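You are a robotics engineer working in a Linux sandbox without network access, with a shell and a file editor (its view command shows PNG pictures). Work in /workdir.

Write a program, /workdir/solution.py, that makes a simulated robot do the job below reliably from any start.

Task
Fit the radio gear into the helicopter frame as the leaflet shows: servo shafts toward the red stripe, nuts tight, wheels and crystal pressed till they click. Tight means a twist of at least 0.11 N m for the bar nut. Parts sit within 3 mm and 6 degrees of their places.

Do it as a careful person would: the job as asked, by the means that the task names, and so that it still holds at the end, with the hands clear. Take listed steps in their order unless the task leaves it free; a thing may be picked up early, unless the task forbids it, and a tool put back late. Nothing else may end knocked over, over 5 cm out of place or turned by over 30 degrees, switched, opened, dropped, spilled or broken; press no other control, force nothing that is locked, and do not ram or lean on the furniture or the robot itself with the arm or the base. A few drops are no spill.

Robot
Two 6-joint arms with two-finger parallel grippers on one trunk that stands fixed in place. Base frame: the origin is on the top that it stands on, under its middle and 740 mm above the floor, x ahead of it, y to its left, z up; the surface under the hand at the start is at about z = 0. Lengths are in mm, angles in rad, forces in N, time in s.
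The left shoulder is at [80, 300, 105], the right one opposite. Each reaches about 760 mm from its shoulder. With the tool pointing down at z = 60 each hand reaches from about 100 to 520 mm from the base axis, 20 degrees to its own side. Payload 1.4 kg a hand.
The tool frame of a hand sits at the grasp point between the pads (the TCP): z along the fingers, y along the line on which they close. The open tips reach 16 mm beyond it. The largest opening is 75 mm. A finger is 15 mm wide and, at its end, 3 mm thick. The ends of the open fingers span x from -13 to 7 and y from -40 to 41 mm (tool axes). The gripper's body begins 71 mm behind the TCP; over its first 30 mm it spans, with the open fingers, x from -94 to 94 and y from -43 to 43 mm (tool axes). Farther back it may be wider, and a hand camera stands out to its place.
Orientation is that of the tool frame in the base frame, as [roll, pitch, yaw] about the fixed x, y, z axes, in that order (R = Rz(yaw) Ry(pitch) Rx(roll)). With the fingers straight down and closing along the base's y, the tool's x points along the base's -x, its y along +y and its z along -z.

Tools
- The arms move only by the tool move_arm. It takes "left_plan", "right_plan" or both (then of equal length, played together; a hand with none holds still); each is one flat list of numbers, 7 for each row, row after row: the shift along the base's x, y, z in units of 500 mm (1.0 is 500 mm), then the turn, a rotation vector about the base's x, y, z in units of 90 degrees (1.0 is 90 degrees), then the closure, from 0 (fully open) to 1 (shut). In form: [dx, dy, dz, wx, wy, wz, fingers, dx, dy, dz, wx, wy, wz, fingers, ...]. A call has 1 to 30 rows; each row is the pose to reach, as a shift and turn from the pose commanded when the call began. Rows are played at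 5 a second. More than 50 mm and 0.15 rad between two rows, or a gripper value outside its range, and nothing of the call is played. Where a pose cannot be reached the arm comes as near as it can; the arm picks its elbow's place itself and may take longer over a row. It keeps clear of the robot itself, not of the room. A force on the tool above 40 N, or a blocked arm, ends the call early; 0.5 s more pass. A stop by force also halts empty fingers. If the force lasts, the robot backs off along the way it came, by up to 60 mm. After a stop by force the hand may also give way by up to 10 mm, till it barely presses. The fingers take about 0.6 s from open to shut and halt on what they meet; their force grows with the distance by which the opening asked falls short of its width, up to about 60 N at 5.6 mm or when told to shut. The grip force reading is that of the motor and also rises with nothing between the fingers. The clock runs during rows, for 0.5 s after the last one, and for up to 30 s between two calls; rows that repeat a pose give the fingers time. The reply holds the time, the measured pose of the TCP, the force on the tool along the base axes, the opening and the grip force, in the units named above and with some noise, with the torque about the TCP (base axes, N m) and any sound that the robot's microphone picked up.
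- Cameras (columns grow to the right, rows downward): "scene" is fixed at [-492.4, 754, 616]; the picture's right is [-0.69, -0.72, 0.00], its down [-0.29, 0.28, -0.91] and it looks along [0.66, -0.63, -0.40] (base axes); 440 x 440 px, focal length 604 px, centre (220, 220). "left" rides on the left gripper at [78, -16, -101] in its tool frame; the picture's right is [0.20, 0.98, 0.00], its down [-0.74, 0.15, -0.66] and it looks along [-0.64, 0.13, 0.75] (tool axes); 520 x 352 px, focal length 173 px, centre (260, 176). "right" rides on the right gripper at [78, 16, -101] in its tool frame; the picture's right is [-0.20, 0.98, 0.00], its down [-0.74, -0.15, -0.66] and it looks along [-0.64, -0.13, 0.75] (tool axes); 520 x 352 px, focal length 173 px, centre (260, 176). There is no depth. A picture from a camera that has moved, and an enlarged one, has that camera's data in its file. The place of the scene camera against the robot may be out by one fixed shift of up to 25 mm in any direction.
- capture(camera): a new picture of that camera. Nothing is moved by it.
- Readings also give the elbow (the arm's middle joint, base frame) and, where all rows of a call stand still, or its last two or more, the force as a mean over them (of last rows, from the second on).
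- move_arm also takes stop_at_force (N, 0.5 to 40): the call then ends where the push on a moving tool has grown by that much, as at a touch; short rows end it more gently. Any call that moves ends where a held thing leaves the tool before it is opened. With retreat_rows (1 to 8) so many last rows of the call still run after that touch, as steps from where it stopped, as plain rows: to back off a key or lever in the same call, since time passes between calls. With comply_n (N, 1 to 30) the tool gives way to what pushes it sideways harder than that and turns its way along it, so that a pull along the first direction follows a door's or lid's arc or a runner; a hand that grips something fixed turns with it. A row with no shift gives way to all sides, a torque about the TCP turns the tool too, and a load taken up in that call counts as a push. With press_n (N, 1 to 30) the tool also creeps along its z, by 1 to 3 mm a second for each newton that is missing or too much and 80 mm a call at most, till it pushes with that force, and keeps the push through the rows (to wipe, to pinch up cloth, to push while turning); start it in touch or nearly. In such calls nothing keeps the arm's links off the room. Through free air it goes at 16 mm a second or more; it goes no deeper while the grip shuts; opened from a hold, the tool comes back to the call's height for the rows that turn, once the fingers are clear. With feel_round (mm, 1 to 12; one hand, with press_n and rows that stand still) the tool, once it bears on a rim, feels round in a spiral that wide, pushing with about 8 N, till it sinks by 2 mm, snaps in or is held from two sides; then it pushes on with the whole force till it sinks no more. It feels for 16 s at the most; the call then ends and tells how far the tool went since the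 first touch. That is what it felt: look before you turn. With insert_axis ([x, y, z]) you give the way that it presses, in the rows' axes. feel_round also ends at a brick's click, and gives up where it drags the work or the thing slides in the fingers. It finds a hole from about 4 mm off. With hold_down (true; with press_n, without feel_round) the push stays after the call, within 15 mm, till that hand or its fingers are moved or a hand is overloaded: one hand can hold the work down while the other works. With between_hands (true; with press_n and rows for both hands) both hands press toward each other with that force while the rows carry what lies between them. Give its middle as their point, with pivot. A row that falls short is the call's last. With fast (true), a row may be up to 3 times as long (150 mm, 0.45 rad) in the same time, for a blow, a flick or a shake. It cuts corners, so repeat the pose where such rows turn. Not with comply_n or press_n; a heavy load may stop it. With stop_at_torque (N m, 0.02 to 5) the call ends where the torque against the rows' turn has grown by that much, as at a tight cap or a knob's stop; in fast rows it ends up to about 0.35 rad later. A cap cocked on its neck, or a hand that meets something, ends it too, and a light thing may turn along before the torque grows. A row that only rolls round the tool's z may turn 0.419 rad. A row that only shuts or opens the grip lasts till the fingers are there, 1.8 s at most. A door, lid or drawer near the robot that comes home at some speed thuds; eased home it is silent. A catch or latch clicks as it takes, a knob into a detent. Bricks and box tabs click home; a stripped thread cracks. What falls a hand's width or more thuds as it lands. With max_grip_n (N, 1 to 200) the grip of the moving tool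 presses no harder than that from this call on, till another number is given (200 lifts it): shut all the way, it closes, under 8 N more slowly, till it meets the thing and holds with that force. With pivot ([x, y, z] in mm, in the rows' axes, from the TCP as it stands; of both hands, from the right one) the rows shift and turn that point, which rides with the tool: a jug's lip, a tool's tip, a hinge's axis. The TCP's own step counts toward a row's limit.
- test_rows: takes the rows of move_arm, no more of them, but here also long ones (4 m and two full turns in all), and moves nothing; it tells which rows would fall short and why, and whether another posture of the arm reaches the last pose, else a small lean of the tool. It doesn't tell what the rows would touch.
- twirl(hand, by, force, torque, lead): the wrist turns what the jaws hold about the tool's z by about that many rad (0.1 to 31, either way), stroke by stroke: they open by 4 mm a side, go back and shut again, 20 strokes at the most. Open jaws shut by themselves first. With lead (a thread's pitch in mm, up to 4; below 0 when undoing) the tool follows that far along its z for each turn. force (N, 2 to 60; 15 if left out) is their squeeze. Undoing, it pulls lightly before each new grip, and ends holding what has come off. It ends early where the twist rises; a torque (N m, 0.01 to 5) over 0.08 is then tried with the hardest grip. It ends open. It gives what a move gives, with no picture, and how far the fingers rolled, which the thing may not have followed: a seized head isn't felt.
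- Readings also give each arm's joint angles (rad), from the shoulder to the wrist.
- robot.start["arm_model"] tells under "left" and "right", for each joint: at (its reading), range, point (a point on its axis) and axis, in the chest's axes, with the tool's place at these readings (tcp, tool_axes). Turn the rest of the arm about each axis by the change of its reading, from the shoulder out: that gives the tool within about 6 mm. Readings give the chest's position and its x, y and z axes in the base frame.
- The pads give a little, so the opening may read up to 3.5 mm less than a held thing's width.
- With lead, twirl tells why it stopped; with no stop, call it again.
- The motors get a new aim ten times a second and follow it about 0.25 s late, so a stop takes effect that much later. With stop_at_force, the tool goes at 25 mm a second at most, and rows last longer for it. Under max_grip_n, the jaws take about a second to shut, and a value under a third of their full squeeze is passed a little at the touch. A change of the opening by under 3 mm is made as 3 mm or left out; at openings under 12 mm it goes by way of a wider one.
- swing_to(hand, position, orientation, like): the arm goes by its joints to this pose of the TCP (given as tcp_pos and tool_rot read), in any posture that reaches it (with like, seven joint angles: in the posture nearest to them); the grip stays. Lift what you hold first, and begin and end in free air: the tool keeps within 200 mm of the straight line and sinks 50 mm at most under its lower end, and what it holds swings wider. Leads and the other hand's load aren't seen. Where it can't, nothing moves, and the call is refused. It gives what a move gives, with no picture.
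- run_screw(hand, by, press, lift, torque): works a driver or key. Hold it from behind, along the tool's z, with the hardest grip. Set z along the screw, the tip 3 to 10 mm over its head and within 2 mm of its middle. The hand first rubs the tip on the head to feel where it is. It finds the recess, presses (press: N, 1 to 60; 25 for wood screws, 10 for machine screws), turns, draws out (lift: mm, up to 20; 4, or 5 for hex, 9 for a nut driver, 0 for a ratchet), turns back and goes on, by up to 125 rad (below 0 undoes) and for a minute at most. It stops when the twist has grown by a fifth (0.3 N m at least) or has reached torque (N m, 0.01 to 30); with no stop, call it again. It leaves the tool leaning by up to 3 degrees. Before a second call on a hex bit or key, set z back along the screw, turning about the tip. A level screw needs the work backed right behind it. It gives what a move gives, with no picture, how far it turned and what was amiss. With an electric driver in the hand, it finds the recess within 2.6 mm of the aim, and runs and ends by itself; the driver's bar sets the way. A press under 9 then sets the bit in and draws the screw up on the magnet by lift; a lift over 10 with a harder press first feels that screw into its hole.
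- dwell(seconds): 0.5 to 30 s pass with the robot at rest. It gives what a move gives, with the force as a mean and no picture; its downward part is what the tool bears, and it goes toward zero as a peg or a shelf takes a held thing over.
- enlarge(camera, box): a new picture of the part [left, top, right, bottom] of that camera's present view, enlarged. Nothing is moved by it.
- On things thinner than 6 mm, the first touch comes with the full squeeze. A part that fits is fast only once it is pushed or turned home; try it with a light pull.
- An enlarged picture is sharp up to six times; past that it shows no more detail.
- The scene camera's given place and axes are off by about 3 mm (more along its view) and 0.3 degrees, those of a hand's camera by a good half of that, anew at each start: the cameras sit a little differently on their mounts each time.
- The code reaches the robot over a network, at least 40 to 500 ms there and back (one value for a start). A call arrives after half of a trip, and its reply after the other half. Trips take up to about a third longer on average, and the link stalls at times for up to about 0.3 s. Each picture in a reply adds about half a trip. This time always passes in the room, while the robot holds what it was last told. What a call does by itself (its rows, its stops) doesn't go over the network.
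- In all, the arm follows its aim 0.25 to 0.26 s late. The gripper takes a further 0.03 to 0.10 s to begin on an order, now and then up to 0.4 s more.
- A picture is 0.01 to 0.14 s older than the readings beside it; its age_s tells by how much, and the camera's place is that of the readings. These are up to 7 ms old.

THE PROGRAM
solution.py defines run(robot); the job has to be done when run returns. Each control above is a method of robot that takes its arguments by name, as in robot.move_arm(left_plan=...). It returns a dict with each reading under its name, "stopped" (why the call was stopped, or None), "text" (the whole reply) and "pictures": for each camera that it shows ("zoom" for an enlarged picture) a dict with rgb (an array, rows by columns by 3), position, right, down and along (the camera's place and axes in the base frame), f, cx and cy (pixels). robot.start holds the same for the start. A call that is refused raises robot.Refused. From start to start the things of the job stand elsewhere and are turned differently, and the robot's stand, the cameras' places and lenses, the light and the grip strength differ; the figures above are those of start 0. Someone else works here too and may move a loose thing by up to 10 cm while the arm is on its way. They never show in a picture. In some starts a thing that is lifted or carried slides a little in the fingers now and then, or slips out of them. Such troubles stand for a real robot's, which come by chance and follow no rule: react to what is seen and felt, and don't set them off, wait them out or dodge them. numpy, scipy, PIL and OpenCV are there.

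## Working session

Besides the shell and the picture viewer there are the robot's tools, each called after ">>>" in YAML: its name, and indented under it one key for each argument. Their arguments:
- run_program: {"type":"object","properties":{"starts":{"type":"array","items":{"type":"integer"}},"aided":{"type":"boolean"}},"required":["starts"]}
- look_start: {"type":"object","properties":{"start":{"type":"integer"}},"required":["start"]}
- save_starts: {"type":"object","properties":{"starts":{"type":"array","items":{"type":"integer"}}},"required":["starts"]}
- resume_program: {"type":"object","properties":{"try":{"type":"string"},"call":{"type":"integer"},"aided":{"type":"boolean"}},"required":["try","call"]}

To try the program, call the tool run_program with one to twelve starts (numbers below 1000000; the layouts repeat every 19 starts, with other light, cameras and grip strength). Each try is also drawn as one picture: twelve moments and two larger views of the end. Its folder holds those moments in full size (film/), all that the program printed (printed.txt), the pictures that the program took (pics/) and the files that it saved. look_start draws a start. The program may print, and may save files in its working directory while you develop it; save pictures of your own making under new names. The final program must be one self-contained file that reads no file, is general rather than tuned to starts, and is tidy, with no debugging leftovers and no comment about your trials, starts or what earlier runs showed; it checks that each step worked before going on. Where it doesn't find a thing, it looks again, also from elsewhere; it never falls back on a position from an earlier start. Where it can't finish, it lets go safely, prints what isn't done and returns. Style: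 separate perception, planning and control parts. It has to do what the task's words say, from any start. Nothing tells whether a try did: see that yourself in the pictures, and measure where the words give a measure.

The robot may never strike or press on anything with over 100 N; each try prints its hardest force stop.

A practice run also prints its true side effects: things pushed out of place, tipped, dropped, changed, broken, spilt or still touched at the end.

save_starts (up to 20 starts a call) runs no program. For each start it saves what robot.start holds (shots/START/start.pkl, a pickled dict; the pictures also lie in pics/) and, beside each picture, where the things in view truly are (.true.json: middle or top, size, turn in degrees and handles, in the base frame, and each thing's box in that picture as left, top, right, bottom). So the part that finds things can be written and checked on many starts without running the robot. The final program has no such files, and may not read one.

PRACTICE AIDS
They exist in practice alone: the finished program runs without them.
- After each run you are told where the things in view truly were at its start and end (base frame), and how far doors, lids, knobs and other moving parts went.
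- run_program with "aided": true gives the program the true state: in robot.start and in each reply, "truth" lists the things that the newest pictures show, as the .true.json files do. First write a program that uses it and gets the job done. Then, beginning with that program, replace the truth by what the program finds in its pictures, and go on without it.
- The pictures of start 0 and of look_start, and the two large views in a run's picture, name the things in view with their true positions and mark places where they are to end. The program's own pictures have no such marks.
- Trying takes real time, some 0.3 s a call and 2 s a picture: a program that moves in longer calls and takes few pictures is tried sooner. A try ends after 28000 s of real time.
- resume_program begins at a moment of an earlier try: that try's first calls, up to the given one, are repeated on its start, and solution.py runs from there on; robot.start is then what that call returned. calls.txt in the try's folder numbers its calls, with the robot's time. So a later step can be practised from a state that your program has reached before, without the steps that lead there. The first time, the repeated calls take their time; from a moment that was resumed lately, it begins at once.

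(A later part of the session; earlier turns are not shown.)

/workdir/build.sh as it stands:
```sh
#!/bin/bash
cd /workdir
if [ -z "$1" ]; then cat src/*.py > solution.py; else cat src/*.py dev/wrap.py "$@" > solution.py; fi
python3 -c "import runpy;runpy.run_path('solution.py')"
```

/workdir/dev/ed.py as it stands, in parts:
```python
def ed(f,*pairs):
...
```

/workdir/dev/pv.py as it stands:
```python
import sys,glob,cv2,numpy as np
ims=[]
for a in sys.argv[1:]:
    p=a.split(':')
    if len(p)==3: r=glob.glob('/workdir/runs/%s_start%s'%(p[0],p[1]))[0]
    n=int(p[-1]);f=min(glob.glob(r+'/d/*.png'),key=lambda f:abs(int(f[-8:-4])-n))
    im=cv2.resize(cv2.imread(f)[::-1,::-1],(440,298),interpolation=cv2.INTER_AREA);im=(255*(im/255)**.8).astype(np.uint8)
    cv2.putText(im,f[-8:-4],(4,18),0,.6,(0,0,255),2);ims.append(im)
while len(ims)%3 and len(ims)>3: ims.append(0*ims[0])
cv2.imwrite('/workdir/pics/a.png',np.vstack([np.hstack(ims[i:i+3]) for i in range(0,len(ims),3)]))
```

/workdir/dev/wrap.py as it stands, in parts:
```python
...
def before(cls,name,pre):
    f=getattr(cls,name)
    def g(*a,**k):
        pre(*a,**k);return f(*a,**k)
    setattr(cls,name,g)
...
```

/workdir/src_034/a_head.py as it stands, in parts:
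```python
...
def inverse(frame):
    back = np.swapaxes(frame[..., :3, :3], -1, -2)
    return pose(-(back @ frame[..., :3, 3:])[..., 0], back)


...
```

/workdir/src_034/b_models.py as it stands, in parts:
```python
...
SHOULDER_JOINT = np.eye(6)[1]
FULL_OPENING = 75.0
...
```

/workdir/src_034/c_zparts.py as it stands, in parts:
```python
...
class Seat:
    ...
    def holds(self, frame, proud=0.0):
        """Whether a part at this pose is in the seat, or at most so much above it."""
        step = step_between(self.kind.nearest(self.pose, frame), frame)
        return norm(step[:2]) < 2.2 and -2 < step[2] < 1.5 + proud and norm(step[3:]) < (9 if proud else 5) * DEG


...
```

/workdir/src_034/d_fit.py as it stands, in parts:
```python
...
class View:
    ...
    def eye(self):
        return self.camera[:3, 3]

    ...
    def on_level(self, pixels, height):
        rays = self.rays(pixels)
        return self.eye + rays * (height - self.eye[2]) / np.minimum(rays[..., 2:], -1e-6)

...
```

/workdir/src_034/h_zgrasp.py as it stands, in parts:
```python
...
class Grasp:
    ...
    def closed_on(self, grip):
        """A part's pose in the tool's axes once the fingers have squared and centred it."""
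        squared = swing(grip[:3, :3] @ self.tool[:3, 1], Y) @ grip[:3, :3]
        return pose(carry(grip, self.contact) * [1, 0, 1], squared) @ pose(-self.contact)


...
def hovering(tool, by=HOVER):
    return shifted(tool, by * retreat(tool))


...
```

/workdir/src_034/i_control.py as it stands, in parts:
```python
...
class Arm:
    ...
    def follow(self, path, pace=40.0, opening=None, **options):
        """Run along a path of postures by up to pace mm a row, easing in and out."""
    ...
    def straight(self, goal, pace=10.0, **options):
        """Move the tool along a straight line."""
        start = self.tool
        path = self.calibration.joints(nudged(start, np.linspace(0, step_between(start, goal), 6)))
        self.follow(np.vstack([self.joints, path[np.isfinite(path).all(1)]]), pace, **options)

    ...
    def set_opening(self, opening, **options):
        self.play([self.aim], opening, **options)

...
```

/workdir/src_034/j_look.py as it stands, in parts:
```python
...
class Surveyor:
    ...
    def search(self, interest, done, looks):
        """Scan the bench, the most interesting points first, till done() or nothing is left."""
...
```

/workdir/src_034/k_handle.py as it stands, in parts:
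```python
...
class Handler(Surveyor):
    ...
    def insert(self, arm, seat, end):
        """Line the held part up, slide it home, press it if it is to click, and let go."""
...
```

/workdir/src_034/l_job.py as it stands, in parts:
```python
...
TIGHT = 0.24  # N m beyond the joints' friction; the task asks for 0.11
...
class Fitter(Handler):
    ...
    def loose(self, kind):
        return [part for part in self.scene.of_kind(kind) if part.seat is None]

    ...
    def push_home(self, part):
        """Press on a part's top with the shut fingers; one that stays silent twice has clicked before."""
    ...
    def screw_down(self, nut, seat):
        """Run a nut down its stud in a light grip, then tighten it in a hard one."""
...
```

```bash
cd /workdir && cat src/l_job.py
```

```text
# ======================================================================================
# The job: the leaflet's steps
# ======================================================================================

ATTEMPTS = 24
AWKWARD_COST = 8.0
TIGHT = 0.24  # N m beyond the joints' friction; the task asks for 0.11
NUT_OPENING = 30.0
RESTING = stiffness([1.5, 1.5, 0.1], [0.02, 0.02, 0.05])  # one camera tells little of a part's height
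FINGER_CORNER = np.array([5, 0, 16.0])


class Fitter(Handler):
    """Fills the seats one by one, makes each part fast and checks it."""
    troubled = False

    def work(self):
        if not self.persist(self.begin, 3):
            raise Setback("the helicopter frame was not found")
        for _ in range(len(SEATS) + 8):
            if not self.open_seats():
                return
            seat = self.open_seats()[0]
            if not self.persist(partial(self.install, seat, []), ATTEMPTS):
                raise Setback(f"a {seat.kind.name} could not be fitted")
            if all(later.kind is not seat.kind for later in self.open_seats()):
                self.persist(partial(self.review, seat.kind), 3)

    def persist(self, step, attempts):
        """Try a step till it succeeds, recovering after each setback or degenerate fit; gives whether it did."""
        for _ in range(attempts):
            try:
                if self.troubled:
                    self.recover()
                if step():
                    return True
            except (Setback, ValueError):
                self.troubled = True
        return False

    def open_seats(self):
        filled = [part.seat for part in self.scene.parts] if self.scene else []
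        return [seat for seat in SEATS if seat not in filled]

    def loose(self, kind):
        return [part for part in self.scene.of_kind(kind) if part.seat is None]

    def install(self, seat, shunned):
        """Take the next step toward filling a seat; gives whether it is filled now."""
        place = self.as_built(seat)
        self.find_lost(place)
        if not self.occupant(place):
            self.supply(place, shunned)
        part = self.occupant(place)
        if part and self.secure(part, place):
            part.seat = seat
        return seat not in self.open_seats()

    def as_built(self, seat):
        """The seat where it really is: the crystal's goes with the receiver, which has play in its pocket."""
        if seat.kind.shape is not CRYSTAL:
            return seat
        receiver = next(part for part in self.scene.fitted() if part.shape is RECEIVER)
        play = step_between(receiver.seat.pose, receiver.pose) * [1, 1, 0, 0, 0, 1]
        return replace(seat, pose=nudged(seat.pose, np.clip(play, -0.8, 0.8)))

    def occupant(self, seat):
        return next((part for part in self.loose(seat.kind) if seat.holds(part.pose, seat.proud)), None)

    def supply(self, seat, shunned):
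        """Make the best carry toward a seat; a part that lies on the frame goes first."""
        for _ in range(12):
            parts = [part for part in self.loose(seat.kind) if not part.out_of_reach]
            if not parts:
                return self.look_for_more(seat.kind)
            options = [(part, self.plan(part, seat, shunned)) for part in list(filter(on_frame, parts)) or parts]
            part, transfer = min(options, key=lambda option: option[1].cost if option[1] else np.inf)
            if not part.studied and (transfer is None or transfer.cost > AWKWARD_COST or part.leaning):
                return self.study(part)
            if transfer is None:
                part.out_of_reach = True
                continue
            attainable = self.attainable(transfer)
            shunned.append((transfer.hand, transfer.start @ transfer.grasp.tool, 1.0 if attainable else np.inf))
            if attainable:
                return self.deliver(part, seat, transfer)

    def look_for_more(self, kind):
        """Search the bench; if no other part of a kind turns up, give those out of reach a new look."""
        self.seek(kind)
        if all(part.out_of_reach for part in self.loose(kind)):
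            for part in self.loose(kind):
                part.out_of_reach = part.studied = False

    def recover(self):
        """After a setback: get the hands empty and up, and find the frame anew if it has moved."""
        for arm in self.arms.values():
            arm.anchor()
            if arm.held:
                self.unload(arm)
            if self.space(arm).headroom(arm.tool, arm.opening) < 40:
                arm.relax(arm.opening + 10)
                arm.straight(hovering(arm.tool, 40))
        if self.misgauged > 1:
            self.calibrate()
        self.troubled = False

    def unload(self, arm):
        """Put aside what a hand still holds, or note that it has slipped out."""
        part = arm.held
        arm.set_opening(0)
        part.pose = arm.tool @ arm.grip
        if arm.opening > 3:
            arm.straight(shifted(arm.tool, np.clip(20 - self.space(arm).headroom(arm.tool, arm.opening, arm.load), 1, 40) * Z), 5)
            station = TransferPlanner(part, *self.surroundings(part)).anywhere(arm.hand, arm.grip, arm.opening)
            if station is not None:
                self.travel(arm, arm.posture_for(shifted(station, HOVER * Z) @ inverse(arm.grip)))
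                return self.set_down(arm, station)
            self.set_down(arm, self.scene.relief(part).settle(part.shape, part.pose))
        else:
            arm.held = None
            self.lose(part)

    def find_lost(self, seat):
        """Look for parts that have slipped or been moved: in the seat, and round where they were."""
        while self.lost:
            part = self.lost.pop()
            last = part.middle
            if norm((last - seat.pose[:3, 3])[:2]) < 15:
                part.pose = shifted(seat.pose, seat.proud * Z)
                if self.inspect(part, None if seat.proud else RESTING).support > 0.7 and seat.holds(part.pose, seat.proud):
                    self.scene.parts.append(part)
                    continue
            self.seek(part.kind, last)

    def inspect(self, part, prior):
        """Go and measure a part on the frame with one camera."""
        busy = self.busy_arm()
        top = part.middle * [1, 1, 0] + carry(part.pose, part.shape.corners)[:, 2].max() * Z
        for arm in [busy, self.arms[other(busy.hand)]] * 2:
            if self.viewpoint(arm, top, (170, 240), (42, 62), lambda choices: 0):
                return self.measure(part, [arm], prior)
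        raise Setback("there is no place to look from")

    def review(self, kind):
        """Before the next step, see that what is not yet held down is still in its place."""
        names = {"servo": ["servo"], "bar": ["bar"], "crystal": list(POCKETS)}.get(kind.name, [])
        for part in [part for part in self.scene.fitted() if part.kind.name in names]:
            seat, before = part.seat, part.pose
            for _ in range(3):
                part.pose = before
                seen = self.inspect(part, RESTING).support > 0.55
                if seen and seat.holds(part.pose):
                    break
            else:
                part.seat = None
                if not seen:
                    self.lose(part)
        return True

    def secure(self, part, seat):
        """Make a part that sits in its place fast; gives whether it is."""
        if part.shape is NUT:
            self.screw_down(part, seat)
        elif part.kind.clicks and not part.fast:
            self.push_home(part)
        else:
            return seat.holds(part.pose)
        self.inspect(part, stiffness([0.2, 0.2, 2], 0.01))
        return part.fast and seat.holds(part.pose)

    def take_stance(self, part, point, pinch, opening, least_lean=0):
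        """Bring a hand over a point of a part; gives the arm and the run of poses that it has there."""
        hand, tools = stances(*self.surroundings(part), point, pinch, opening, least_lean)
        if len(tools) < 2:
            raise Setback("there is no room for the hand")
        arm = self.arms[hand]
        self.travel(arm, arm.posture_for(tools[len(tools) // 2]) - 0.06 * SHOULDER_JOINT, NUT_OPENING)
        arm.anchor()
        self.gauged_view(arm, point, 55)
        return arm, tools

    def push_home(self, part):
        """Press on a part's top with the shut fingers; one that stays silent twice has clicked before."""
        arm, tools = self.take_stance(part, carry(part.pose, part.shape.high * Z), FINGER_CORNER, 0, 10)
        tool = tools[len(tools) // 2]
        arm.set_opening(0)
        arm.reach(shifted(tool, 4 * Z), tolerance(1.2, 2, 3, 10), FINGER_CORNER)
        arm.clicked = False
        arm.stroke(1 - arm.miss(tool, FINGER_CORNER)[2])
        arm.press(FINGER_CORNER)
        part.pushes += 1
        part.fast = arm.clicked or part.pushes > 1
        arm.straight(hovering(arm.tool))
        arm.set_opening(FULL_OPENING)

    def screw_down(self, nut, seat):
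        """Run a nut down its stud in a light grip, then tighten it in a hard one."""
        axis = seat.pose[:3, 3]
        arm, tools = self.take_stance(nut, axis + 7 * Z, PAD, NUT_OPENING)
        middle = len(tools) // 2
        lead = THREAD_PITCH * norm(step_between(tools[0], tools[1])[3:]) * (len(tools) - 1) / (2 * np.pi)
        height = max(nut.pose[2, 3] - axis[2], 0)
        arm.reach(shifted(tools[middle], height * Z), tolerance(2, 1.5, 2, 5))
        arm.sweep(shifted(tools[middle::-1], height * Z))
        friction = np.array([twist for _, twist in self.felt_turn(arm, shifted(tools, height * Z), axis)])
        friction = np.polyval(np.polyfit(range(len(friction)), friction, 2), range(len(friction)))
        reached = len(tools) - 1
        for height in np.arange(height, -2.5, -lead):
            stroke = shifted(tools, max(height, 0) * Z)
            arm.sweep(stroke[reached::-1])
            arm.anchor()
            arm.reach(stroke[0], tolerance(3, 2.2, 2, 5), tries=2)
            arm.relax(0, max_grip_n=14 if height > 0.8 + lead else 60)
            if height > 0.8 + lead:
                arm.sweep(stroke, push=1.0)
            else:
                for (reached, twist), idle in zip(self.felt_turn(arm, stroke, axis), friction):
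                    nut.fast = twist - idle > TIGHT
                    if nut.fast:
                        break
            arm.relax(NUT_OPENING)
            arm.anchor()
            nut.pose = shifted(seat.pose, max(height - lead, 0) * Z)
            if nut.fast:
                break
        arm.follow(np.array([arm.joints, arm.joints - 0.08 * SHOULDER_JOINT]), 10)

    def felt_turn(self, arm, tools, axis):
        """Turn a little at a time; yields how far the turn has got and the twist that is read there."""
        for index in range(2, len(tools), 2):
            arm.sweep(tools[index - 2:index + 1])
            first = arm.twist(axis)
            arm.wait()
            yield index, (first + arm.twist(axis)) / 2

    def stand_back(self):
        """Let go of anything held and bring both hands clear."""
        for step in (self.recover, *(partial(self.rest, arm) for arm in self.arms.values())):
            try:
                step()
            except Setback as setback:
                print(f"While standing back: {setback}.")


def run(robot):
    fitter = Fitter(robot)
    try:
        fitter.work()
    except Setback as setback:
        print(f"Stopped: {setback}.")
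    fitter.stand_back()
    names = [seat.kind.name for seat in fitter.open_seats()]
    print("Not fitted: " + ", ".join(names) + "." if names else "All parts are fitted.")
```

```bash
cd /workdir && grep -n -B1 -A6 "def on_level" src/*.py; grep -n -A22 "def colour_table" src/d_fit.py; ./lg2 034:257 1225 1345 | cut -c1-190
```

```text
src/d_fit.py-55-
src/d_fit.py:56:    def on_level(self, pixels, height):
src/d_fit.py-57-        rays = self.rays(pixels)
src/d_fit.py-58-        return self.eye + rays * (height - self.eye[2]) / np.minimum(rays[..., 2:], -1e-6)
src/d_fit.py-59-
src/d_fit.py-60-    def sample(self, pixels, blur=0):
src/d_fit.py-61-        """The light (0 to 1) at an (n, m, 2) array of pixels, from the picture smoothed blur times."""
src/d_fit.py-62-        return cv2.remap(self.pyramid[blur], (pixels / 2 ** max(blur - 1, 0)).astype(np.float32), None,
14:def colour_table():
15-    """For each material and colour bin, how well (0 to 1) the colour suits the material."""
16-    light, *hues = [(np.arange(n) - middle) / 10 for n, middle in zip(COLOUR_BINS, NEUTRAL_BIN)]
17-    axes = [light] + [FINE_HUE * np.sinh(hue) for hue in hues]
18-    density = np.zeros((len(COLOURS),) + COLOUR_BINS, np.float32)
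19-    for row, blobs in zip(density, COLOURS.values()):
20-        for mean, spread in blobs:
21-            a, b, c = [(((axis - m) / s) ** 2).astype(np.float32) for axis, m, s in zip(axes, mean, spread)]
22-            row += (1 + (a[:, None, None] + b[:, None] + c) / 6) ** -4 / np.prod(spread) ** 0.5
23-    density = density.reshape(len(COLOURS), -1)
24-    return density / (0.7 * density + 0.3 * density.sum(0) + 0.02)
25-
26-
27-class View:
28-    """A picture with the place of its camera and the bodies that may hide things in it."""
29-
30-    def __init__(self, picture, camera, mat_colour):
31-        self.rgb = np.ascontiguousarray(picture["rgb"], np.uint8)
32-        self.f = picture["f"]
33-        self.centre = np.array([picture["cx"], picture["cy"]]) - 0.5
34-        self.size = np.array(self.rgb.shape[1::-1])
35-        self.camera = camera
36-        self.mat_colour = mat_colour
1226 track crystal 2 (28.5 63.7 51.5 y-0.9 t0.9) 0.65 211 moved 0.5
1226 creep [0.49 0.1 0.04]
1231 track crystal 2 (29.7 64.2 52.0 y-0.8 t1.2) 0.66 203 moved 0.44
1231 creep [-0.62 -0.38 0.05]
1236 track crystal 2 (29.6 63.6 51.4 y-0.8 t1.4) 0.69 212 moved 0.75
1236 creep [-0.65 0.2 0.05]
1241 track crystal 2 (29.1 63.8 51.1 y-0.6 t1.4) 0.67 206 moved 0.22
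1241 aligned 2.99
1242 stroke 8.0 (23 63 76 h-0 l10) F [-2.4 0. 3.6] M [ 0.01 -0.05 -0.03] w 11.2 26.3 lag [-0. 24. -5. 0. -0. -1.]
1244 track crystal 2 (27.6 63.8 44.0 y-0.5 t3.4) 0.72 154 moved 1.11
1251 pressed False
1251 * release
1255 track crystal 2 (28.0 63.3 45.1 y-0.4 t1.1) 0.82 230 moved 2.55
1255 * push_home
1255 stance left 30 (27 65 83 h114 l10)
1262 stroke 3.9 (29 63 86 h24 l10) F [-2.3 0.3 1. ] M [-0.01 0.02 0. ] w 0.0 30.5 lag [ 0. 28. -2. -4. -1. -1.]
1269 pressed False
1271 * inspect
1273 track crystal 1 (26.7 64.1 45.7 y-0.4 t1.0) 0.79 124 moved 1.79
1273 * push_home
1273 stance left 30 (26 66 83 h114 l10)
1279 stroke 4.2 (29 64 85 h24 l10) F [-1.5 0.5 1.5] M [-0.01 -0.02 -0.02] w 0.0 1.3 lag [ 1. 24. 1. -3. 1. -1.]
1286 pressed False
1288 * inspect
1290 track crystal 1 (26.1 63.9 46.1 y-0.0 t1.8) 0.8 124 moved 0.83
1290 plan crystal ('left', True, (0.16), [0.0, 0.0, 17.0], 12, '(25 65 74 h-0 l9)', '(27 64 71 h-0 l10)', '(28.5 63.8 43.5 y-0.5 t0.0)')
1296 track crystal 2 (25.8 63.0 48.1 y-0.8 t1.2) 0.79 234 moved 2.54
1302 track crystal 1 (26.3 62.9 80.9 y-0.0 t3.5) 0.76 101 moved 2.07
1302 grip crystal w 11.0 [ 0.9 -0.2 -1. -0.3 -3.2 -0.4]
1306 track crystal 1 (28.7 65.4 66.1 y0.1 t0.8) 0.78 110 moved 0.92
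1306 grip crystal w 11.0 [ 0.4 -0.1 -0.7 -0.3 -0.4 -0.2]
1311 track crystal 2 (28.8 66.4 65.7 y0.1 t0.7) 0.69 152 moved 1.65
1315 track crystal 2 (29.3 63.2 51.9 y-0.7 t1.0) 0.69 177 moved 0.29
1315 creep [-0.28 0.66 -0. ]
1320 track crystal 2 (29.3 64.0 52.4 y-0.6 t0.8) 0.7 179 moved 0.27
1320 aligned 4.28
1321 stroke 9.3 (29 65 76 h-1 l8) F [-2.6 -0.3 1.6] M [-0.03 0.03 -0.02] w 11.0 27.0 lag [-0. 33. -3. -0. -0. -1.]
1323 track crystal 2 (28.9 64.0 48.0 y-0.6 t0.3) 0.64 181 moved 0.46
1324 stroke -5.0 (30 65 79 h-1 l9) F [ 1.8 -0.5 -0.1] M [0. 0. 0.02] w 11.0 26.7 lag [ -0. -34. -2. -0. 1. -1.]
1327 track crystal 2 (29.7 64.0 52.7 y-0.6 t1.2) 0.64 189 moved 0.44
1327 creep [-0.54 -0.17 -0. ]
1332 track crystal 2 (29.2 64.1 52.5 y-0.6 t0.8) 0.67 188 moved 0.34
1332 aligned 4.39
1333 stroke 9.4 (28 65 72 h-1 l7) F [-2.7 -0.9 1.9] M [-0.04 -0.02 -0.01] w 11.0 26.2 lag [-0. 27. -7. 3. 0. 0.]
1335 track crystal 2 (28.3 64.0 44.4 y-0.5 t1.9) 0.72 116 moved 0.95
1337 > move_arm heard: snap
1339 pressed True
1339 * release
1343 track crystal 2 (28.2 64.2 43.4 y-0.7 t1.1) 0.79 193 moved 1.07
1343 INSTALLED crystal ['(28.2 64.2 43.4 y-0.7 t1.1)']
1343 * review
1343 * inspect
```

```bash
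cd /workdir && cat src/k_handle.py
```

```text
# ======================================================================================
# The job: taking hold of parts and setting them down
# ======================================================================================

GRIP_FORCE = 30.0
ENTRY_HOVER = 16.0


def on_frame(part):
    return ((part.middle > FRAME.low + 14 * Z) & (part.middle < FRAME.high + 100 * Z)).all()


class Handler(Surveyor):
    """Takes parts in a grasp that suits their seat, watches that they stay held, and sets them in."""

    def surroundings(self, part):
        """Each hand's calibration, and its room for working on a part."""
        return ({hand: arm.calibration for hand, arm in self.arms.items()},
                {hand: self.space(arm, part) for hand, arm in self.arms.items()})

    def plan(self, part, seat, shunned):
        return TransferPlanner(part, *self.surroundings(part), shunned).plan(seat.pose, seat.depth + ENTRY_HOVER)

    def attainable(self, transfer):
        """Whether the hand can get to a grasp; close to its own body, the robot is asked."""
        arm, tool = self.arms[transfer.hand], transfer.start @ transfer.grasp.tool
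        postures = arm.calibration.joints(np.array([hovering(tool), *shifted(tool, 5 * COMPASS[::2])]))
        if self_room(arm.hand, postures).min() > 5:
            return True
        self.rest(self.arms[other(arm.hand)])
        path = plan_path(arm.calibration, self.space(arm), arm.joints, postures[0], FULL_OPENING)
        return arm.can_follow([*path[::len(path) // 24 + 1], *postures], max(transfer.grasp.width + 22, 50))

    def replan(self, arm, seat):
        """A carry for the part as it really sits in the fingers."""
        grasp = Grasp(inverse(arm.grip), carry(inverse(arm.grip), PAD), arm.opening, 0.0)
        planner = TransferPlanner(arm.held, *self.surroundings(arm.held))
        transfer = planner.plan(shifted(seat.pose, 2 * Z), seat.depth + ENTRY_HOVER, arm.hand, grasp)
        if transfer is None:
            raise Setback("the part cannot be set down as it is held")
        transfer.end = shifted(transfer.end, -2 * Z * transfer.final)
        return transfer

    def deliver(self, part, seat, transfer):
        """Carry a part to its seat, or to where it can be taken anew."""
        arm = self.arms[transfer.hand]
        self.pick(arm, part, transfer)
        for moved in range(4):
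            if part.kind.difference(arm.grip, inverse(transfer.grasp.tool)) > 4:
                transfer = self.replan(arm, seat)
            elif moved:
                break
            above = shifted(transfer.end, (seat.depth + ENTRY_HOVER if transfer.final else HOVER) * Z)
            self.travel(arm, arm.posture_for(above @ inverse(arm.grip)))
            arm.anchor()
            self.check_grip(arm)
        if transfer.final:
            self.insert(arm, seat, transfer.end)
        else:
            self.set_down(arm, transfer.end)

    def check_part(self, arm, part, views=()):
        """Look closely at a loose part from where the arm is; gives the view, or None if it is not there."""
        view = self.close_view(arm, part.middle, 1.15 * part.shape.radius + 8)
        sighting = self.scene.finder([*views, view], part).relocate(part)
        if not (sighting.sure or sighting.likely and part.kind.difference(sighting.pose, part.pose) < 6):
            return None
        part.pose, part.information = part.kind.nearest(sighting.pose, part.pose), sighting.information
        return view

    def study(self, part):
        """Look at an awkward part, and at what is round it, from two sides."""
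        views, nearer = [], self.nearer_hand(part.middle)

        def likeness(choices):
            return sum(4 * unit(choices.eyes - part.middle) @ unit(view.eye - part.middle) for view in views)

        for arm in [self.arms[nearer]] * 3 + [self.arms[other(nearer)]] * 2:
            if len(views) < 2 and part in self.scene.parts and self.viewpoint(arm, part.middle, (200, 300), (42, 68), likeness):
                views += filter(None, [self.check_part(arm, part, views)])
                self.scan(arm)
        part.studied = True
        if not views or part not in self.scene.parts:
            self.lose(part)

    def pick(self, arm, part, transfer):
        grasp, space = transfer.grasp, self.space(arm, part)
        part.pose = transfer.start
        opening = min((min(grasp.width + extra, FULL_OPENING) for extra in (9, 15, 22)),
                      key=lambda o: space.crowding(part.pose @ grasp.tool, o) - 0.03 * o)
        self.travel(arm, arm.posture_for(hovering(part.pose @ grasp.tool)), max(opening, 50))
        arm.anchor()
        if on_frame(part):
            self.post_watcher(arm, part, part.pose, arm.tool)
        if not (self.measure(part).support > 0.6 if on_frame(part) else self.check_part(arm, part)):
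            self.lose(part)
            raise Setback("the part is gone")
        tool = part.pose @ grasp.tool
        if part.kind.difference(part.pose, transfer.start) > 10 or np.isinf(space.crowding(hovering(tool, 2), grasp.width + 6)):
            raise Setback("the part is not where it was")
        arm.set_opening(opening)
        arm.reach(hovering(tool), tolerance(3, 10, 3, 3))
        arm.reach(tool, tolerance(1.5, 1.2, 1.5, 2), tries=3)
        arm.relax(0, max_grip_n=GRIP_FORCE)
        arm.set_opening(0)
        if not -4 < arm.opening - grasp.width < 4:
            raise Setback("the fingers missed the part")
        arm.held, arm.grip = part, grasp.closed_on(inverse(arm.tool) @ part.pose)
        arm.straight(hovering(arm.tool))
        self.check_grip(arm)

    def doubt_about(self, part, arm=None):
        """The prior for measuring a part; the fingers tell more of a small part's tilt than pictures do."""
        if arm is None or part.shape.radius > 20:
            return stiffness(1.5, 0.05 if part.shape is not NUT else 0.01)
        return stiffness(1.5, [0.003, 0.02 if part.shape is not NUT else 0.004, 0.003], arm.tool)

    def check_grip(self, arm):
        """See how the held part sits in the fingers."""
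        part = arm.held
        view = self.close_view(arm, carry(arm.tool @ arm.grip, part.shape.middle), part.shape.radius + 8)
        prior = stiffness([1.5, 0.3, 1.5], [0.01, 0.06 if part.shape is not NUT else 0.01, 0.01], arm.tool)
        fit = track(part, [view], self.scene.bodies(part), prior, arm.tool)
        if arm.opening < 2 or fit.support < 0.5:
            raise Setback("the part is not properly held")
        arm.grip = part.kind.nearest(inverse(arm.tool) @ fit.pose, arm.grip)

    def post_watcher(self, arm, part, place, tool):
        """Bring the other arm's camera to where it sees a part at a place, past this arm's tool."""
        watcher = self.arms[other(arm.hand)]
        bodies = [*self.scene.bodies(part), Body(HAND_BODY, tool), Body(arm.fingers.shape, tool), *arm.bodies()]
        postures = arm.calibration.joints(np.array([arm.tool, shifted(tool, -25 * Z), hovering(tool)]))
        path = way_to_watch(watcher.calibration, watcher.joints, self.space(watcher, part), Body(part.shape, place),
                            (tool @ arm.calibration.mount)[:3, 3],
                            arm_balls(arm.calibration, postures[np.isfinite(postures).all(1)]), bodies)
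        if path is None:
            raise Setback("there is no place to watch from")
        watcher.follow(path, opening=FULL_OPENING)
        watcher.anchor()

    def gauged_view(self, arm, point, radius):
        """A close view in which the frame tells just where the arm is, and whether it did tell."""
        view = self.close_view(arm, point, radius)
        for slack in (1.5, 4):
            fit = fit_edges(FRAME, np.eye(4), [view], self.scene.bodies()[1:], stiffness(slack / 1.5, slack / 500), slack, pivot=point)
            shift = norm(carry(fit.pose, point) - point)
            if fit.support > min(0.5 + shift / 12, 0.58 + slack / 30) and fit.count > min(25 + 15 * shift, 60):
                arm.local_error += arm.posture_for(inverse(fit.pose) @ arm.tool) - arm.joints
                return view, True
        return view, False

    def measure(self, part, arms=None, prior=None):
        """Measure a part's pose on or over the frame, with both cameras unless others are named."""
        arms = arms or list(self.arms.values())
        holder = next((arm for arm in arms if arm.held is part), None)
        if holder:
            part.pose = holder.tool @ holder.grip
        views, gauged = zip(*(self.gauged_view(arm, part.pose[:3, 3], max(55, part.shape.radius + 8)) for arm in arms))
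        self.misgauged = 0 if any(gauged) else self.misgauged + 1
        if self.misgauged > 1:
            raise Setback("the frame is not where it was")
        views = [self.placed(view, arm) for arm, view in zip(arms, views)]
        prior = self.doubt_about(part, holder) if prior is None else prior
        fit = track(part, views, self.scene.bodies(part), prior, holder and holder.tool)
        part.pose = part.kind.nearest(fit.pose, part.pose)
        if holder:
            holder.grip = inverse(holder.tool) @ part.pose
        return fit

    def align(self, arm, entry, allowed, gap=4.0):
        """Bring the held part over a pose, so that a stroke of the shoulder takes it there; gives that stroke."""
        for attempt in range(16):
            if self.measure(arm.held).support < 0.45:
                raise Setback("the part is out of sight")
            goal, point = entry @ inverse(arm.grip), arm.grip[:3, 3]
            if norm(arm.miss(goal, point)[3:]) > 25 * DEG:
                raise Setback("the part has turned in the fingers")
            height = -arm.miss(goal, point)[2]
            there = arm.calibration.tool(arm.joints + arm.shoulder_turn(height))
            miss = step_between(there @ pose(point), goal @ pose(point))
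            fine = np.abs(miss) < allowed * max(1, attempt / 7)
            if fine.all() and height < 2 * gap:
                return height
            if fine[2:].all() and norm(miss[:2]) < 1.5 and 0.8 < height < 2 * gap:
                arm.creep(miss[:3], point)
            else:
                arm.glide(arm.posture_for(goal) - arm.shoulder_turn(gap))
                arm.anchor()
        raise Setback("the part could not be lined up")

    def slides_in(self, arm, entry, height):
        """Lower the held part gently from a height over its entry; gives whether it has gone past."""
        arm.clicked = False
        for depth in (height + 5, 5):
            arm.stroke(depth)
            self.measure(arm.held)
            sunk = entry[2, 3] - arm.held.pose[2, 3]
            if not 0.7 < sunk < 1.6:
                break
        return sunk > 1.6

    def misjudged(self, part, entry):
        """How far sideways the cameras misplace a part that stands on the rim, to judge by the height they give."""
        first, second = (unit(part.middle - arm.camera[:3, 3]) for arm in self.arms.values())
        slope = (first + second) / (first + second)[2] * [1, 1, 0]
        return slope * np.clip(part.pose[2, 3] - entry[2, 3], -1, 1) * max(first @ second, 0)

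    def insert(self, arm, seat, end):
        """Line the held part up, slide it home, press it if it is to click, and let go."""
        part, entry = arm.held, shifted(end, seat.depth * Z)
        for attempt in range(6):
            if attempt % 2 == 0:
                self.post_watcher(arm, part, entry, entry @ inverse(arm.grip))
                aside = np.zeros(3)
            if self.slides_in(arm, entry, self.align(arm, shifted(entry, aside), seat.allowed)):
                break
            aside = self.misjudged(part, entry)
            arm.stroke(-5)
            arm.anchor()
        else:
            raise Setback("the part does not go in")
        rest = part.pose[2, 3] - end[2, 3] - seat.proud
        if rest > 1:
            arm.straight(shifted(end, seat.proud * Z) @ inverse(arm.grip), 3, comply_n=30)
        if part.kind.clicks:
            arm.press(arm.grip[:3, 3])
        part.fast = arm.clicked
        self.release(arm)
        if self.measure(part).support < 0.5:
            self.lose(part)

    def set_down(self, arm, station):
        part, goal = arm.held, station @ inverse(arm.grip)
        arm.reach(shifted(goal, 5 * Z), tolerance(4, 2.5, 1.5, 5))
        arm.stroke(2 - arm.miss(goal, PAD)[2])
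        arm.grip = inverse(arm.tool) @ self.scene.relief(part).settle(part.shape, arm.tool @ arm.grip)
        self.release(arm)
        arm.relax(max(arm.opening, 50))
        part.pose = self.scene.relief(part).settle(part.shape, part.kind.levelled(part.pose))
        if not self.check_part(arm, part):
            self.lose(part)

    def release(self, arm):
        """Open the fingers wide enough to pass what stands out above them, and draw back."""
        span = 2 * np.abs(carry(arm.grip, arm.held.shape.corners)[:, 1]).max()
        arm.held.pose, arm.held.information = arm.tool @ arm.grip, None
        arm.held = None
        arm.relax(12 + span if arm.opening + 5 < span < 63 else arm.opening + 10)
        arm.straight(hovering(arm.tool))
```

```bash
cd /workdir && grep -n -A32 "^class Seat" src/c_zparts.py; grep -n -A16 "^class Part" src/*.py; grep -n -A14 "In the leaflet's order" src/c_zparts.py; python3 - <<'E'
import glob,re
tot=0
for f in sorted(glob.glob('runs/02[6-9]*/log.txt')+glob.glob('runs/03*/log.txt')):
    heard=[];push=0
    for l in open(f):
        if 'heard:' in l and re.search('snap|click',l): heard.append(l.split('>')[1].split()[0])
        if '* push_home' in l: push+=1
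        if 'INSTALLED' in l:
            k=l.split('INSTALLED')[1].split()[0]
            if k in('wheel','crystal'):
                tot+=1
                if len(heard)!=1 or push: print(f[5:17],k,heard,push)
            elif heard: print('other',f,k,heard)
            heard=[];push=0
print(tot)
E
```

```text
59:class Seat:
60-    """A part's place: how far it slides in, how well it must be lined up, and how far it first stands proud."""
61-    kind: Kind
62-    pose: np.ndarray
63-    depth: float
64-    allowed: np.ndarray
65-    proud: float = 0.0
66-
67-    def holds(self, frame, proud=0.0):
68-        """Whether a part at this pose is in the seat, or at most so much above it."""
69-        step = step_between(self.kind.nearest(self.pose, frame), frame)
70-        return norm(step[:2]) < 2.2 and -2 < step[2] < 1.5 + proud and norm(step[3:]) < (9 if proud else 5) * DEG
71-
72-
73-# In the leaflet's order.  The crystal's place is in the receiver.
74-CRYSTAL_SOCKET = pose(17.4 * Z)
75-THREAD_PITCH = 0.8
76-SEATS = [
77-    *(Seat(KINDS["servo"], pose((x, y, 26)), 26, tolerance(0.35, 1.2, 1, 0.6)) for x, y in SLOTS),
78-    *(Seat(KINDS["bar"], pose((x, y, 54.5)), 23.5, tolerance(0.5, 1.2, 1, 0.5)) for x, y in STUDS),
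79-    *(Seat(KINDS["nut"], pose((x, y, 70.3)), 7.7, tolerance(0.6, 1.2, 3, 30), 5) for x, y in STUDS),
80-    *(Seat(KINDS["wheel"], pose((x + SHAFT, y, 65.5)), 4.5, tolerance(0.5, 1.2, 2, 30), 1.5) for x, y in SLOTS),
81-    *(Seat(KINDS[name], pose((x, y, TRAY)), RIM - TRAY, tolerance(0.4, 1.2, 1.2, 0.7))
82-      for name, (x, y, _, _) in POCKETS.items()),
83-    Seat(KINDS["crystal"], pose((*POCKETS["receiver"][:2], TRAY)) @ CRYSTAL_SOCKET, 4.6, tolerance(0.35, 1.2, 2, 2), 1.5)]
84-
85-
86-@dataclass(eq=False)
87-class Part(Body):
88-    """A part that has been seen, with the certainty of its pose and the looks taken at it from round about.
89-
90-    seat is where it has been fitted, fast whether it has clicked or is tight, pushes how often it was pushed after.
91-    """
src/c_zparts.py:87:class Part(Body):
src/c_zparts.py-88-    """A part that has been seen, with the certainty of its pose and the looks taken at it from round about.
src/c_zparts.py-89-
src/c_zparts.py-90-    seat is where it has been fitted, fast whether it has clicked or is tight, pushes how often it was pushed after.
src/c_zparts.py-91-    """
src/c_zparts.py-92-    kind: Kind = None
src/c_zparts.py-93-    information: np.ndarray = None
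src/c_zparts.py-94-    studied: bool = False
src/c_zparts.py-95-    out_of_reach: bool = False
src/c_zparts.py-96-    seat: Seat = None
src/c_zparts.py-97-    fast: bool = False
src/c_zparts.py-98-    pushes: int = 0
src/c_zparts.py-99-
src/c_zparts.py-100-    @property
src/c_zparts.py-101-    def middle(self):
src/c_zparts.py-102-        return carry(self.pose, self.shape.middle)
src/c_zparts.py-103-
73:# In the leaflet's order.  The crystal's place is in the receiver.
74-CRYSTAL_SOCKET = pose(17.4 * Z)
75-THREAD_PITCH = 0.8
76-SEATS = [
77-    *(Seat(KINDS["servo"], pose((x, y, 26)), 26, tolerance(0.35, 1.2, 1, 0.6)) for x, y in SLOTS),
78-    *(Seat(KINDS["bar"], pose((x, y, 54.5)), 23.5, tolerance(0.5, 1.2, 1, 0.5)) for x, y in STUDS),
79-    *(Seat(KINDS["nut"], pose((x, y, 70.3)), 7.7, tolerance(0.6, 1.2, 3, 30), 5) for x, y in STUDS),
80-    *(Seat(KINDS["wheel"], pose((x + SHAFT, y, 65.5)), 4.5, tolerance(0.5, 1.2, 2, 30), 1.5) for x, y in SLOTS),
81-    *(Seat(KINDS[name], pose((x, y, TRAY)), RIM - TRAY, tolerance(0.4, 1.2, 1.2, 0.7))
82-      for name, (x, y, _, _) in POCKETS.items()),
83-    Seat(KINDS["crystal"], pose((*POCKETS["receiver"][:2], TRAY)) @ CRYSTAL_SOCKET, 4.6, tolerance(0.35, 1.2, 2, 2), 1.5)]
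84-
85-
86-@dataclass(eq=False)
87-class Part(Body):
028_start193 wheel ['move_arm'] 1
033_start244 wheel ['move_arm'] 1
034_start257 crystal ['move_arm'] 2
148
```

```bash
cd /workdir && cat dev/ed.py | head -20 && python3 - <<'E'
import sys;sys.path.insert(0,'dev')
from ed import ed
ed('d_fit',('''    def on_level(self, pixels, height):
        rays = self.rays(pixels)
        return self.eye + rays * (height - self.eye[2]) / np.minimum(rays[..., 2:], -1e-6)

''',''))
ed('c_zparts',('''    seat is where it has been fitted, fast whether it has clicked or is tight, pushes how often it was pushed after.
''','''    seat is where it has been fitted, and pushes how often it has been pushed on since it was let go.
'''),('''    fast: bool = False
''',''))
ed('k_handle',('''        arm.held, arm.grip = part, grasp.closed_on(inverse(arm.tool) @ part.pose)
''','''        arm.held, arm.grip = part, grasp.closed_on(inverse(arm.tool) @ part.pose)
        part.pushes = 0
'''),('''    def slides_in(self, arm, entry, height):
        """Lower the held part gently from a height over its entry; gives whether it has gone past."""
        arm.clicked = False
''','''    def forget_clicks(self):
        for arm in self.arms.values():
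            arm.clicked = False

    def heard_click(self):
        return any(arm.clicked for arm in self.arms.values())

    def slides_in(self, arm, entry, height):
        """Lower the held part gently from a height over its entry; gives whether it has gone past."""
        self.forget_clicks()
'''),('''        part.fast = arm.clicked
''',''))
ed('l_job',('''            part.seat = seat
        return seat not in''','''            part.seat = seat
            self.forget_clicks()
        return seat not in'''),
('''        return next((part for part in self.loose(seat.kind) if seat.holds(part.pose, seat.proud)), None)
''','''        """The part that sits in a seat, unless pushing has twice failed to bring it home."""
        return next((part for part in self.loose(seat.kind) if seat.holds(part.pose, seat.proud) and part.pushes < 2), None)
'''),
('''            self.screw_down(part, seat)
        elif part.kind.clicks and not part.fast:
            self.push_home(part)
        else:
            return seat.holds(part.pose)
''','''            fast = self.screw_down(part, seat)
        elif part.kind.clicks and not (self.heard_click() and seat.holds(part.pose)):
            fast = self.push_home(part)
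        else:
            return seat.holds(part.pose)
'''),('return part.fast and seat','return fast and seat'),
('with the shut fingers; one that stays silent twice has clicked before.','with the shut fingers; gives whether it has clicked.'),
('''        arm.clicked = False
''',''),
('''        part.fast = arm.clicked or part.pushes > 1
        arm.straight(hovering(arm.tool))
        arm.set_opening(FULL_OPENING)
''','''        arm.straight(hovering(arm.tool))
        arm.set_opening(FULL_OPENING)
        return self.heard_click()
'''),
('then tighten it in a hard one."""','then tighten it in a hard one; gives whether it is tight."""'),
('        reached = len(tools) - 1\n','        reached, tight = len(tools) - 1, False\n'),
('''                    nut.fast = twist - idle > TIGHT
                    if nut.fast:
''','''                    tight = twist - idle > TIGHT
                    if tight:
'''),
('''            if nut.fast:
                break
        arm.follow(np.array([arm.joints, arm.joints - 0.08 * SHOULDER_JOINT]), 10)
''','''            if tight:
                break
        arm.follow(np.array([arm.joints, arm.joints - 0.08 * SHOULDER_JOINT]), 10)
        return tight
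'''))
E
grep -n "\.fast\|on_level" src/*.py dev/wrap.py; diff -r src_034 src | grep -c '^[<>]'; ./build.sh
python3 dev/pv.py 034:247:981 034:247:982 034:249:1243 034:249:1244 034:254:1058 034:254:1059 034:262:1017 034:262:1018
for x in 247:980 249:1242 254:1057 254:1072 262:1016 262:1031 251:86 249:1083; do s=${x%:*}; n=${x#*:}; echo "== $x"; ./lg 034:$s $((n-3)) $n | cut -c1-210 | tail -4; done
```

```text
def ed(f,*pairs):
    p='/workdir/'+(f if '/' in f else 'src/'+f+'.py');s=open(p).read()
    for pr in pairs:
        if len(pr)==2:
            assert s.count(pr[0])==1,(f,s.count(pr[0]),pr[0]);s=s.replace(*pr)
        else:
            a=s.index(pr[0]);b=s.index(pr[1],a+1) if pr[1] else len(s);s=s[:a]+pr[2]+s[b:]
    open(p,'w').write(s)
46
== 247:980
978 glide r [ -2 13 25 -42 -2 1] err [ 9.5 -32.7 -12.1 26. 7.2 -1.4] [-0.5 0.6 8.3]
980 glide r [ -6 27 14 -27 -9 4] err [ -3.4 -17.9 -22.7 33.4 0.3 -10.5] [0.8 0.1 8.3]
980 SETBACK the hand did not get there ['supply', 'deliver', 'pick', 'reach']
980 blocked (-233 -193 26 h-4 l20) F [-1.8 -5.5 8.9] M [ 0.17 -0.07 0.02] w 44.4 0.1 lag [ 5. 28. 1. -49. 12. 19.]
== 249:1242
1240 glide l [ 0 14 13 -36 -4 -1] err [ -1.1 -19.2 -7.5 25.7 -4.1 -2.5] [-1.9 1.6 8.2]
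1242 glide l [ 3 18 10 -27 5 2] err [ -1.2 -20.9 -1.6 21.4 -0.8 -2.7] [-2.9 1.5 7.3]
1242 SETBACK the hand did not get there ['supply', 'deliver', 'pick', 'reach']
1242 blocked (-94 58 36 h-55 l2) F [-6.3 2.1 3.4] M [-0.08 -0.37 0.03] w 32.9 0.0 lag [ 9. 39. -17. -36. 8. 16.]
== 254:1057
1055 glide r [-1 6 -3 -8 2 1] err [ 4.5 -16.2 -14.9 16. 4.2 4.4] [0.5 2.8 7.2]
1057 glide r [ -9 16 15 -17 -5 -5] err [ 9.5 -16.6 -13.9 14.8 7.6 6.6] [-0. 3.2 7.2]
1057 SETBACK the hand did not get there ['supply', 'deliver', 'pick', 'reach']
1057 blocked (-231 -154 26 h176 l-9) F [-2.2 -2.5 5.2] M [ 0.17 -0.05 0.07] w 44.6 0.1 lag [-0. 30. -4. 1. 8. 3.]
== 254:1072
1070 glide r [ -3 3 26 -42 1 -2] err [ -3.4 -17.6 -10.9 16.9 -4.3 -0. ] [0.7 0.8 6.5]
1072 glide r [ 0 16 13 -17 4 -1] err [ -1. -9.2 -19.7 23.5 -4.1 -6.3] [0.7 1.5 6.6]
1072 SETBACK the hand did not get there ['supply', 'deliver', 'pick', 'reach']
1072 blocked (-230 -156 26 h-3 l13) F [-1.8 -3.2 5.1] M [ 0.13 -0.05 -0.01] w 36.9 0.1 lag [ 6. 27. -1. -5. 17. 15.]
== 262:1016
1014 glide l [ -1 7 3 -10 -7 -1] err [ 0.6 -9.7 -2.8 3.8 7.2 -0.5] [-0.3 -1.3 4.7]
1016 glide l [-2 9 3 -4 -8 0] err [ 0.5 -10. -3.2 4.5 5. 2.5] [-0.1 -1. 4.8]
1016 SETBACK the hand did not get there ['supply', 'deliver', 'pick', 'reach']
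1016 blocked (-240 -129 22 h23 l-10) F [-1.2 3.4 2.5] M [-0.01 -0.11 0.05] w 31.8 0.0 lag [ 7. 35. -12. 8. 5. 11.]
== 262:1031
1029 glide l [ -4 0 12 -20 -11 -1] err [ 0.6 -8.4 -4.9 6.7 2.4 -2.5] [ 0.3 -0.8 4.5]
1031 glide l [-4 9 3 -4 -6 1] err [ 1.1 -11. -0.5 -0.1 4.1 -3.4] [ 0.5 -1.3 4.4]
1031 SETBACK the hand did not get there ['supply', 'deliver', 'pick', 'reach']
1031 blocked (-239 -129 21 h8 l-15) F [-2. 3.8 2.2] M [-0.04 -0.09 0.05] w 31.8 0.0 lag [ 5. 39. -14. 12. 3. 16.]
== 251:86
86 > move_arm left hand out of reach, approached as far as the arm can: row 5 (row 5: the arm would meet the robot's body; short by 16.0 mm and 0.07 rad)
86 SETBACK the arm fell short ['travel', 'cross', 'follow', 'play']
== 249:1083
1082 plan wheel ('right', True, (1.24), [0.0, 0.0, 7.5], 23, '(-261 -176 18 h-50 l-20)', '(6 -118 83 h150 l-20)', '(9.1 -120.0 65.5 y150.0 t0.0)')
1083 > move_arm right hand out of reach, approached as far as the arm can: row 10 (row 10: the arm would meet the robot's body; short by 4.0 mm and 0.122 rad)
1083 SETBACK the arm fell short ['travel', 'cross', 'follow', 'play']
1083 * recover
```

View /workdir/pics/a.png

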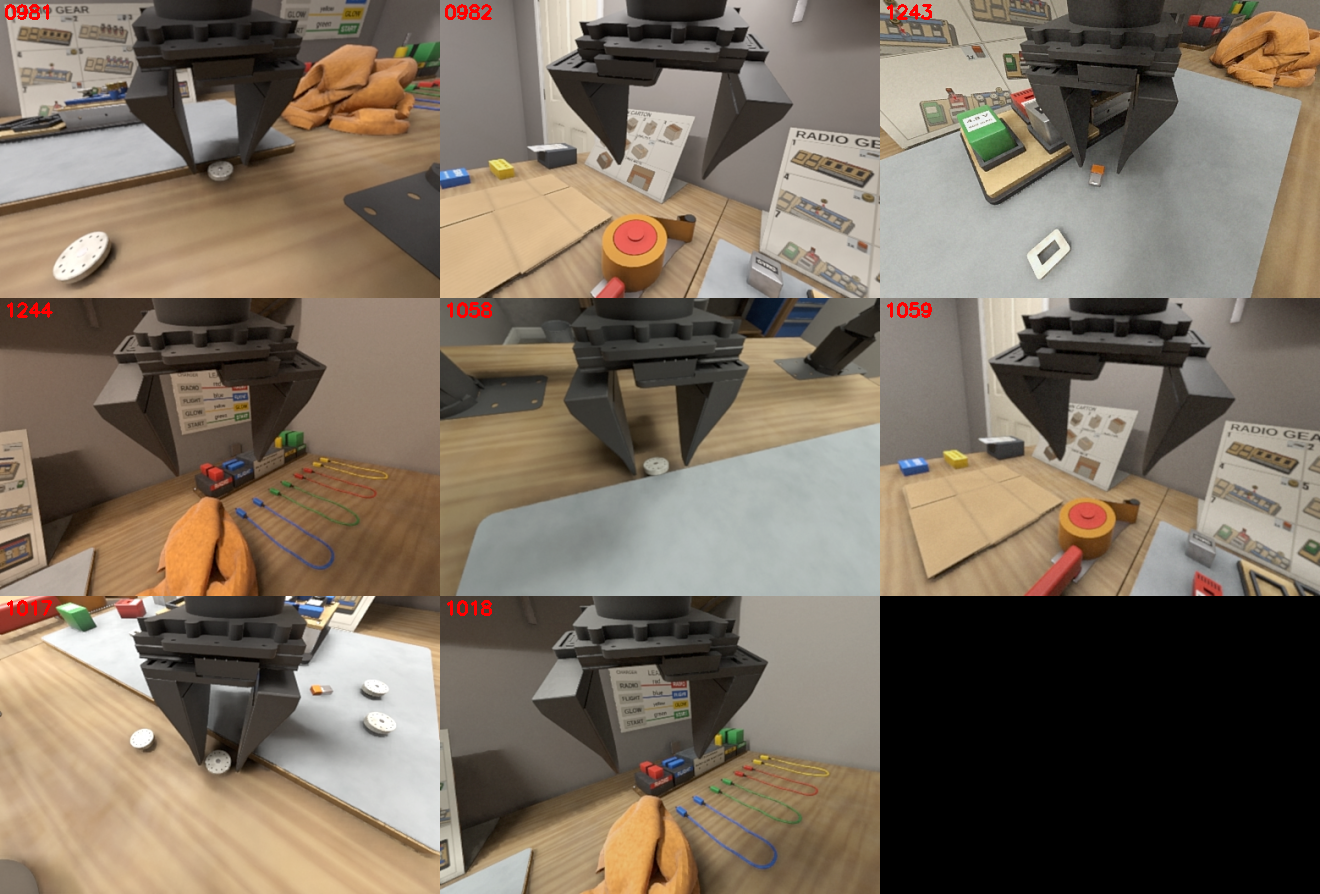

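```bash
cd /workdir && ./build.sh && cp -r src src_035 && tail -12 solution.py && md5sum solution.py
```

```text
                print(f"While standing back: {setback}.")


def run(robot):
    fitter = Fitter(robot)
    try:
        fitter.work()
    except Setback as setback:
        print(f"Stopped: {setback}.")
    fitter.stand_back()
    names = [seat.kind.name for seat in fitter.open_seats()]
    print("Not fitted: " + ", ".join(names) + "." if names else "All parts are fitted.")
a4c015b53ca7b6676d07ad8defcbe10c  solution.py
```

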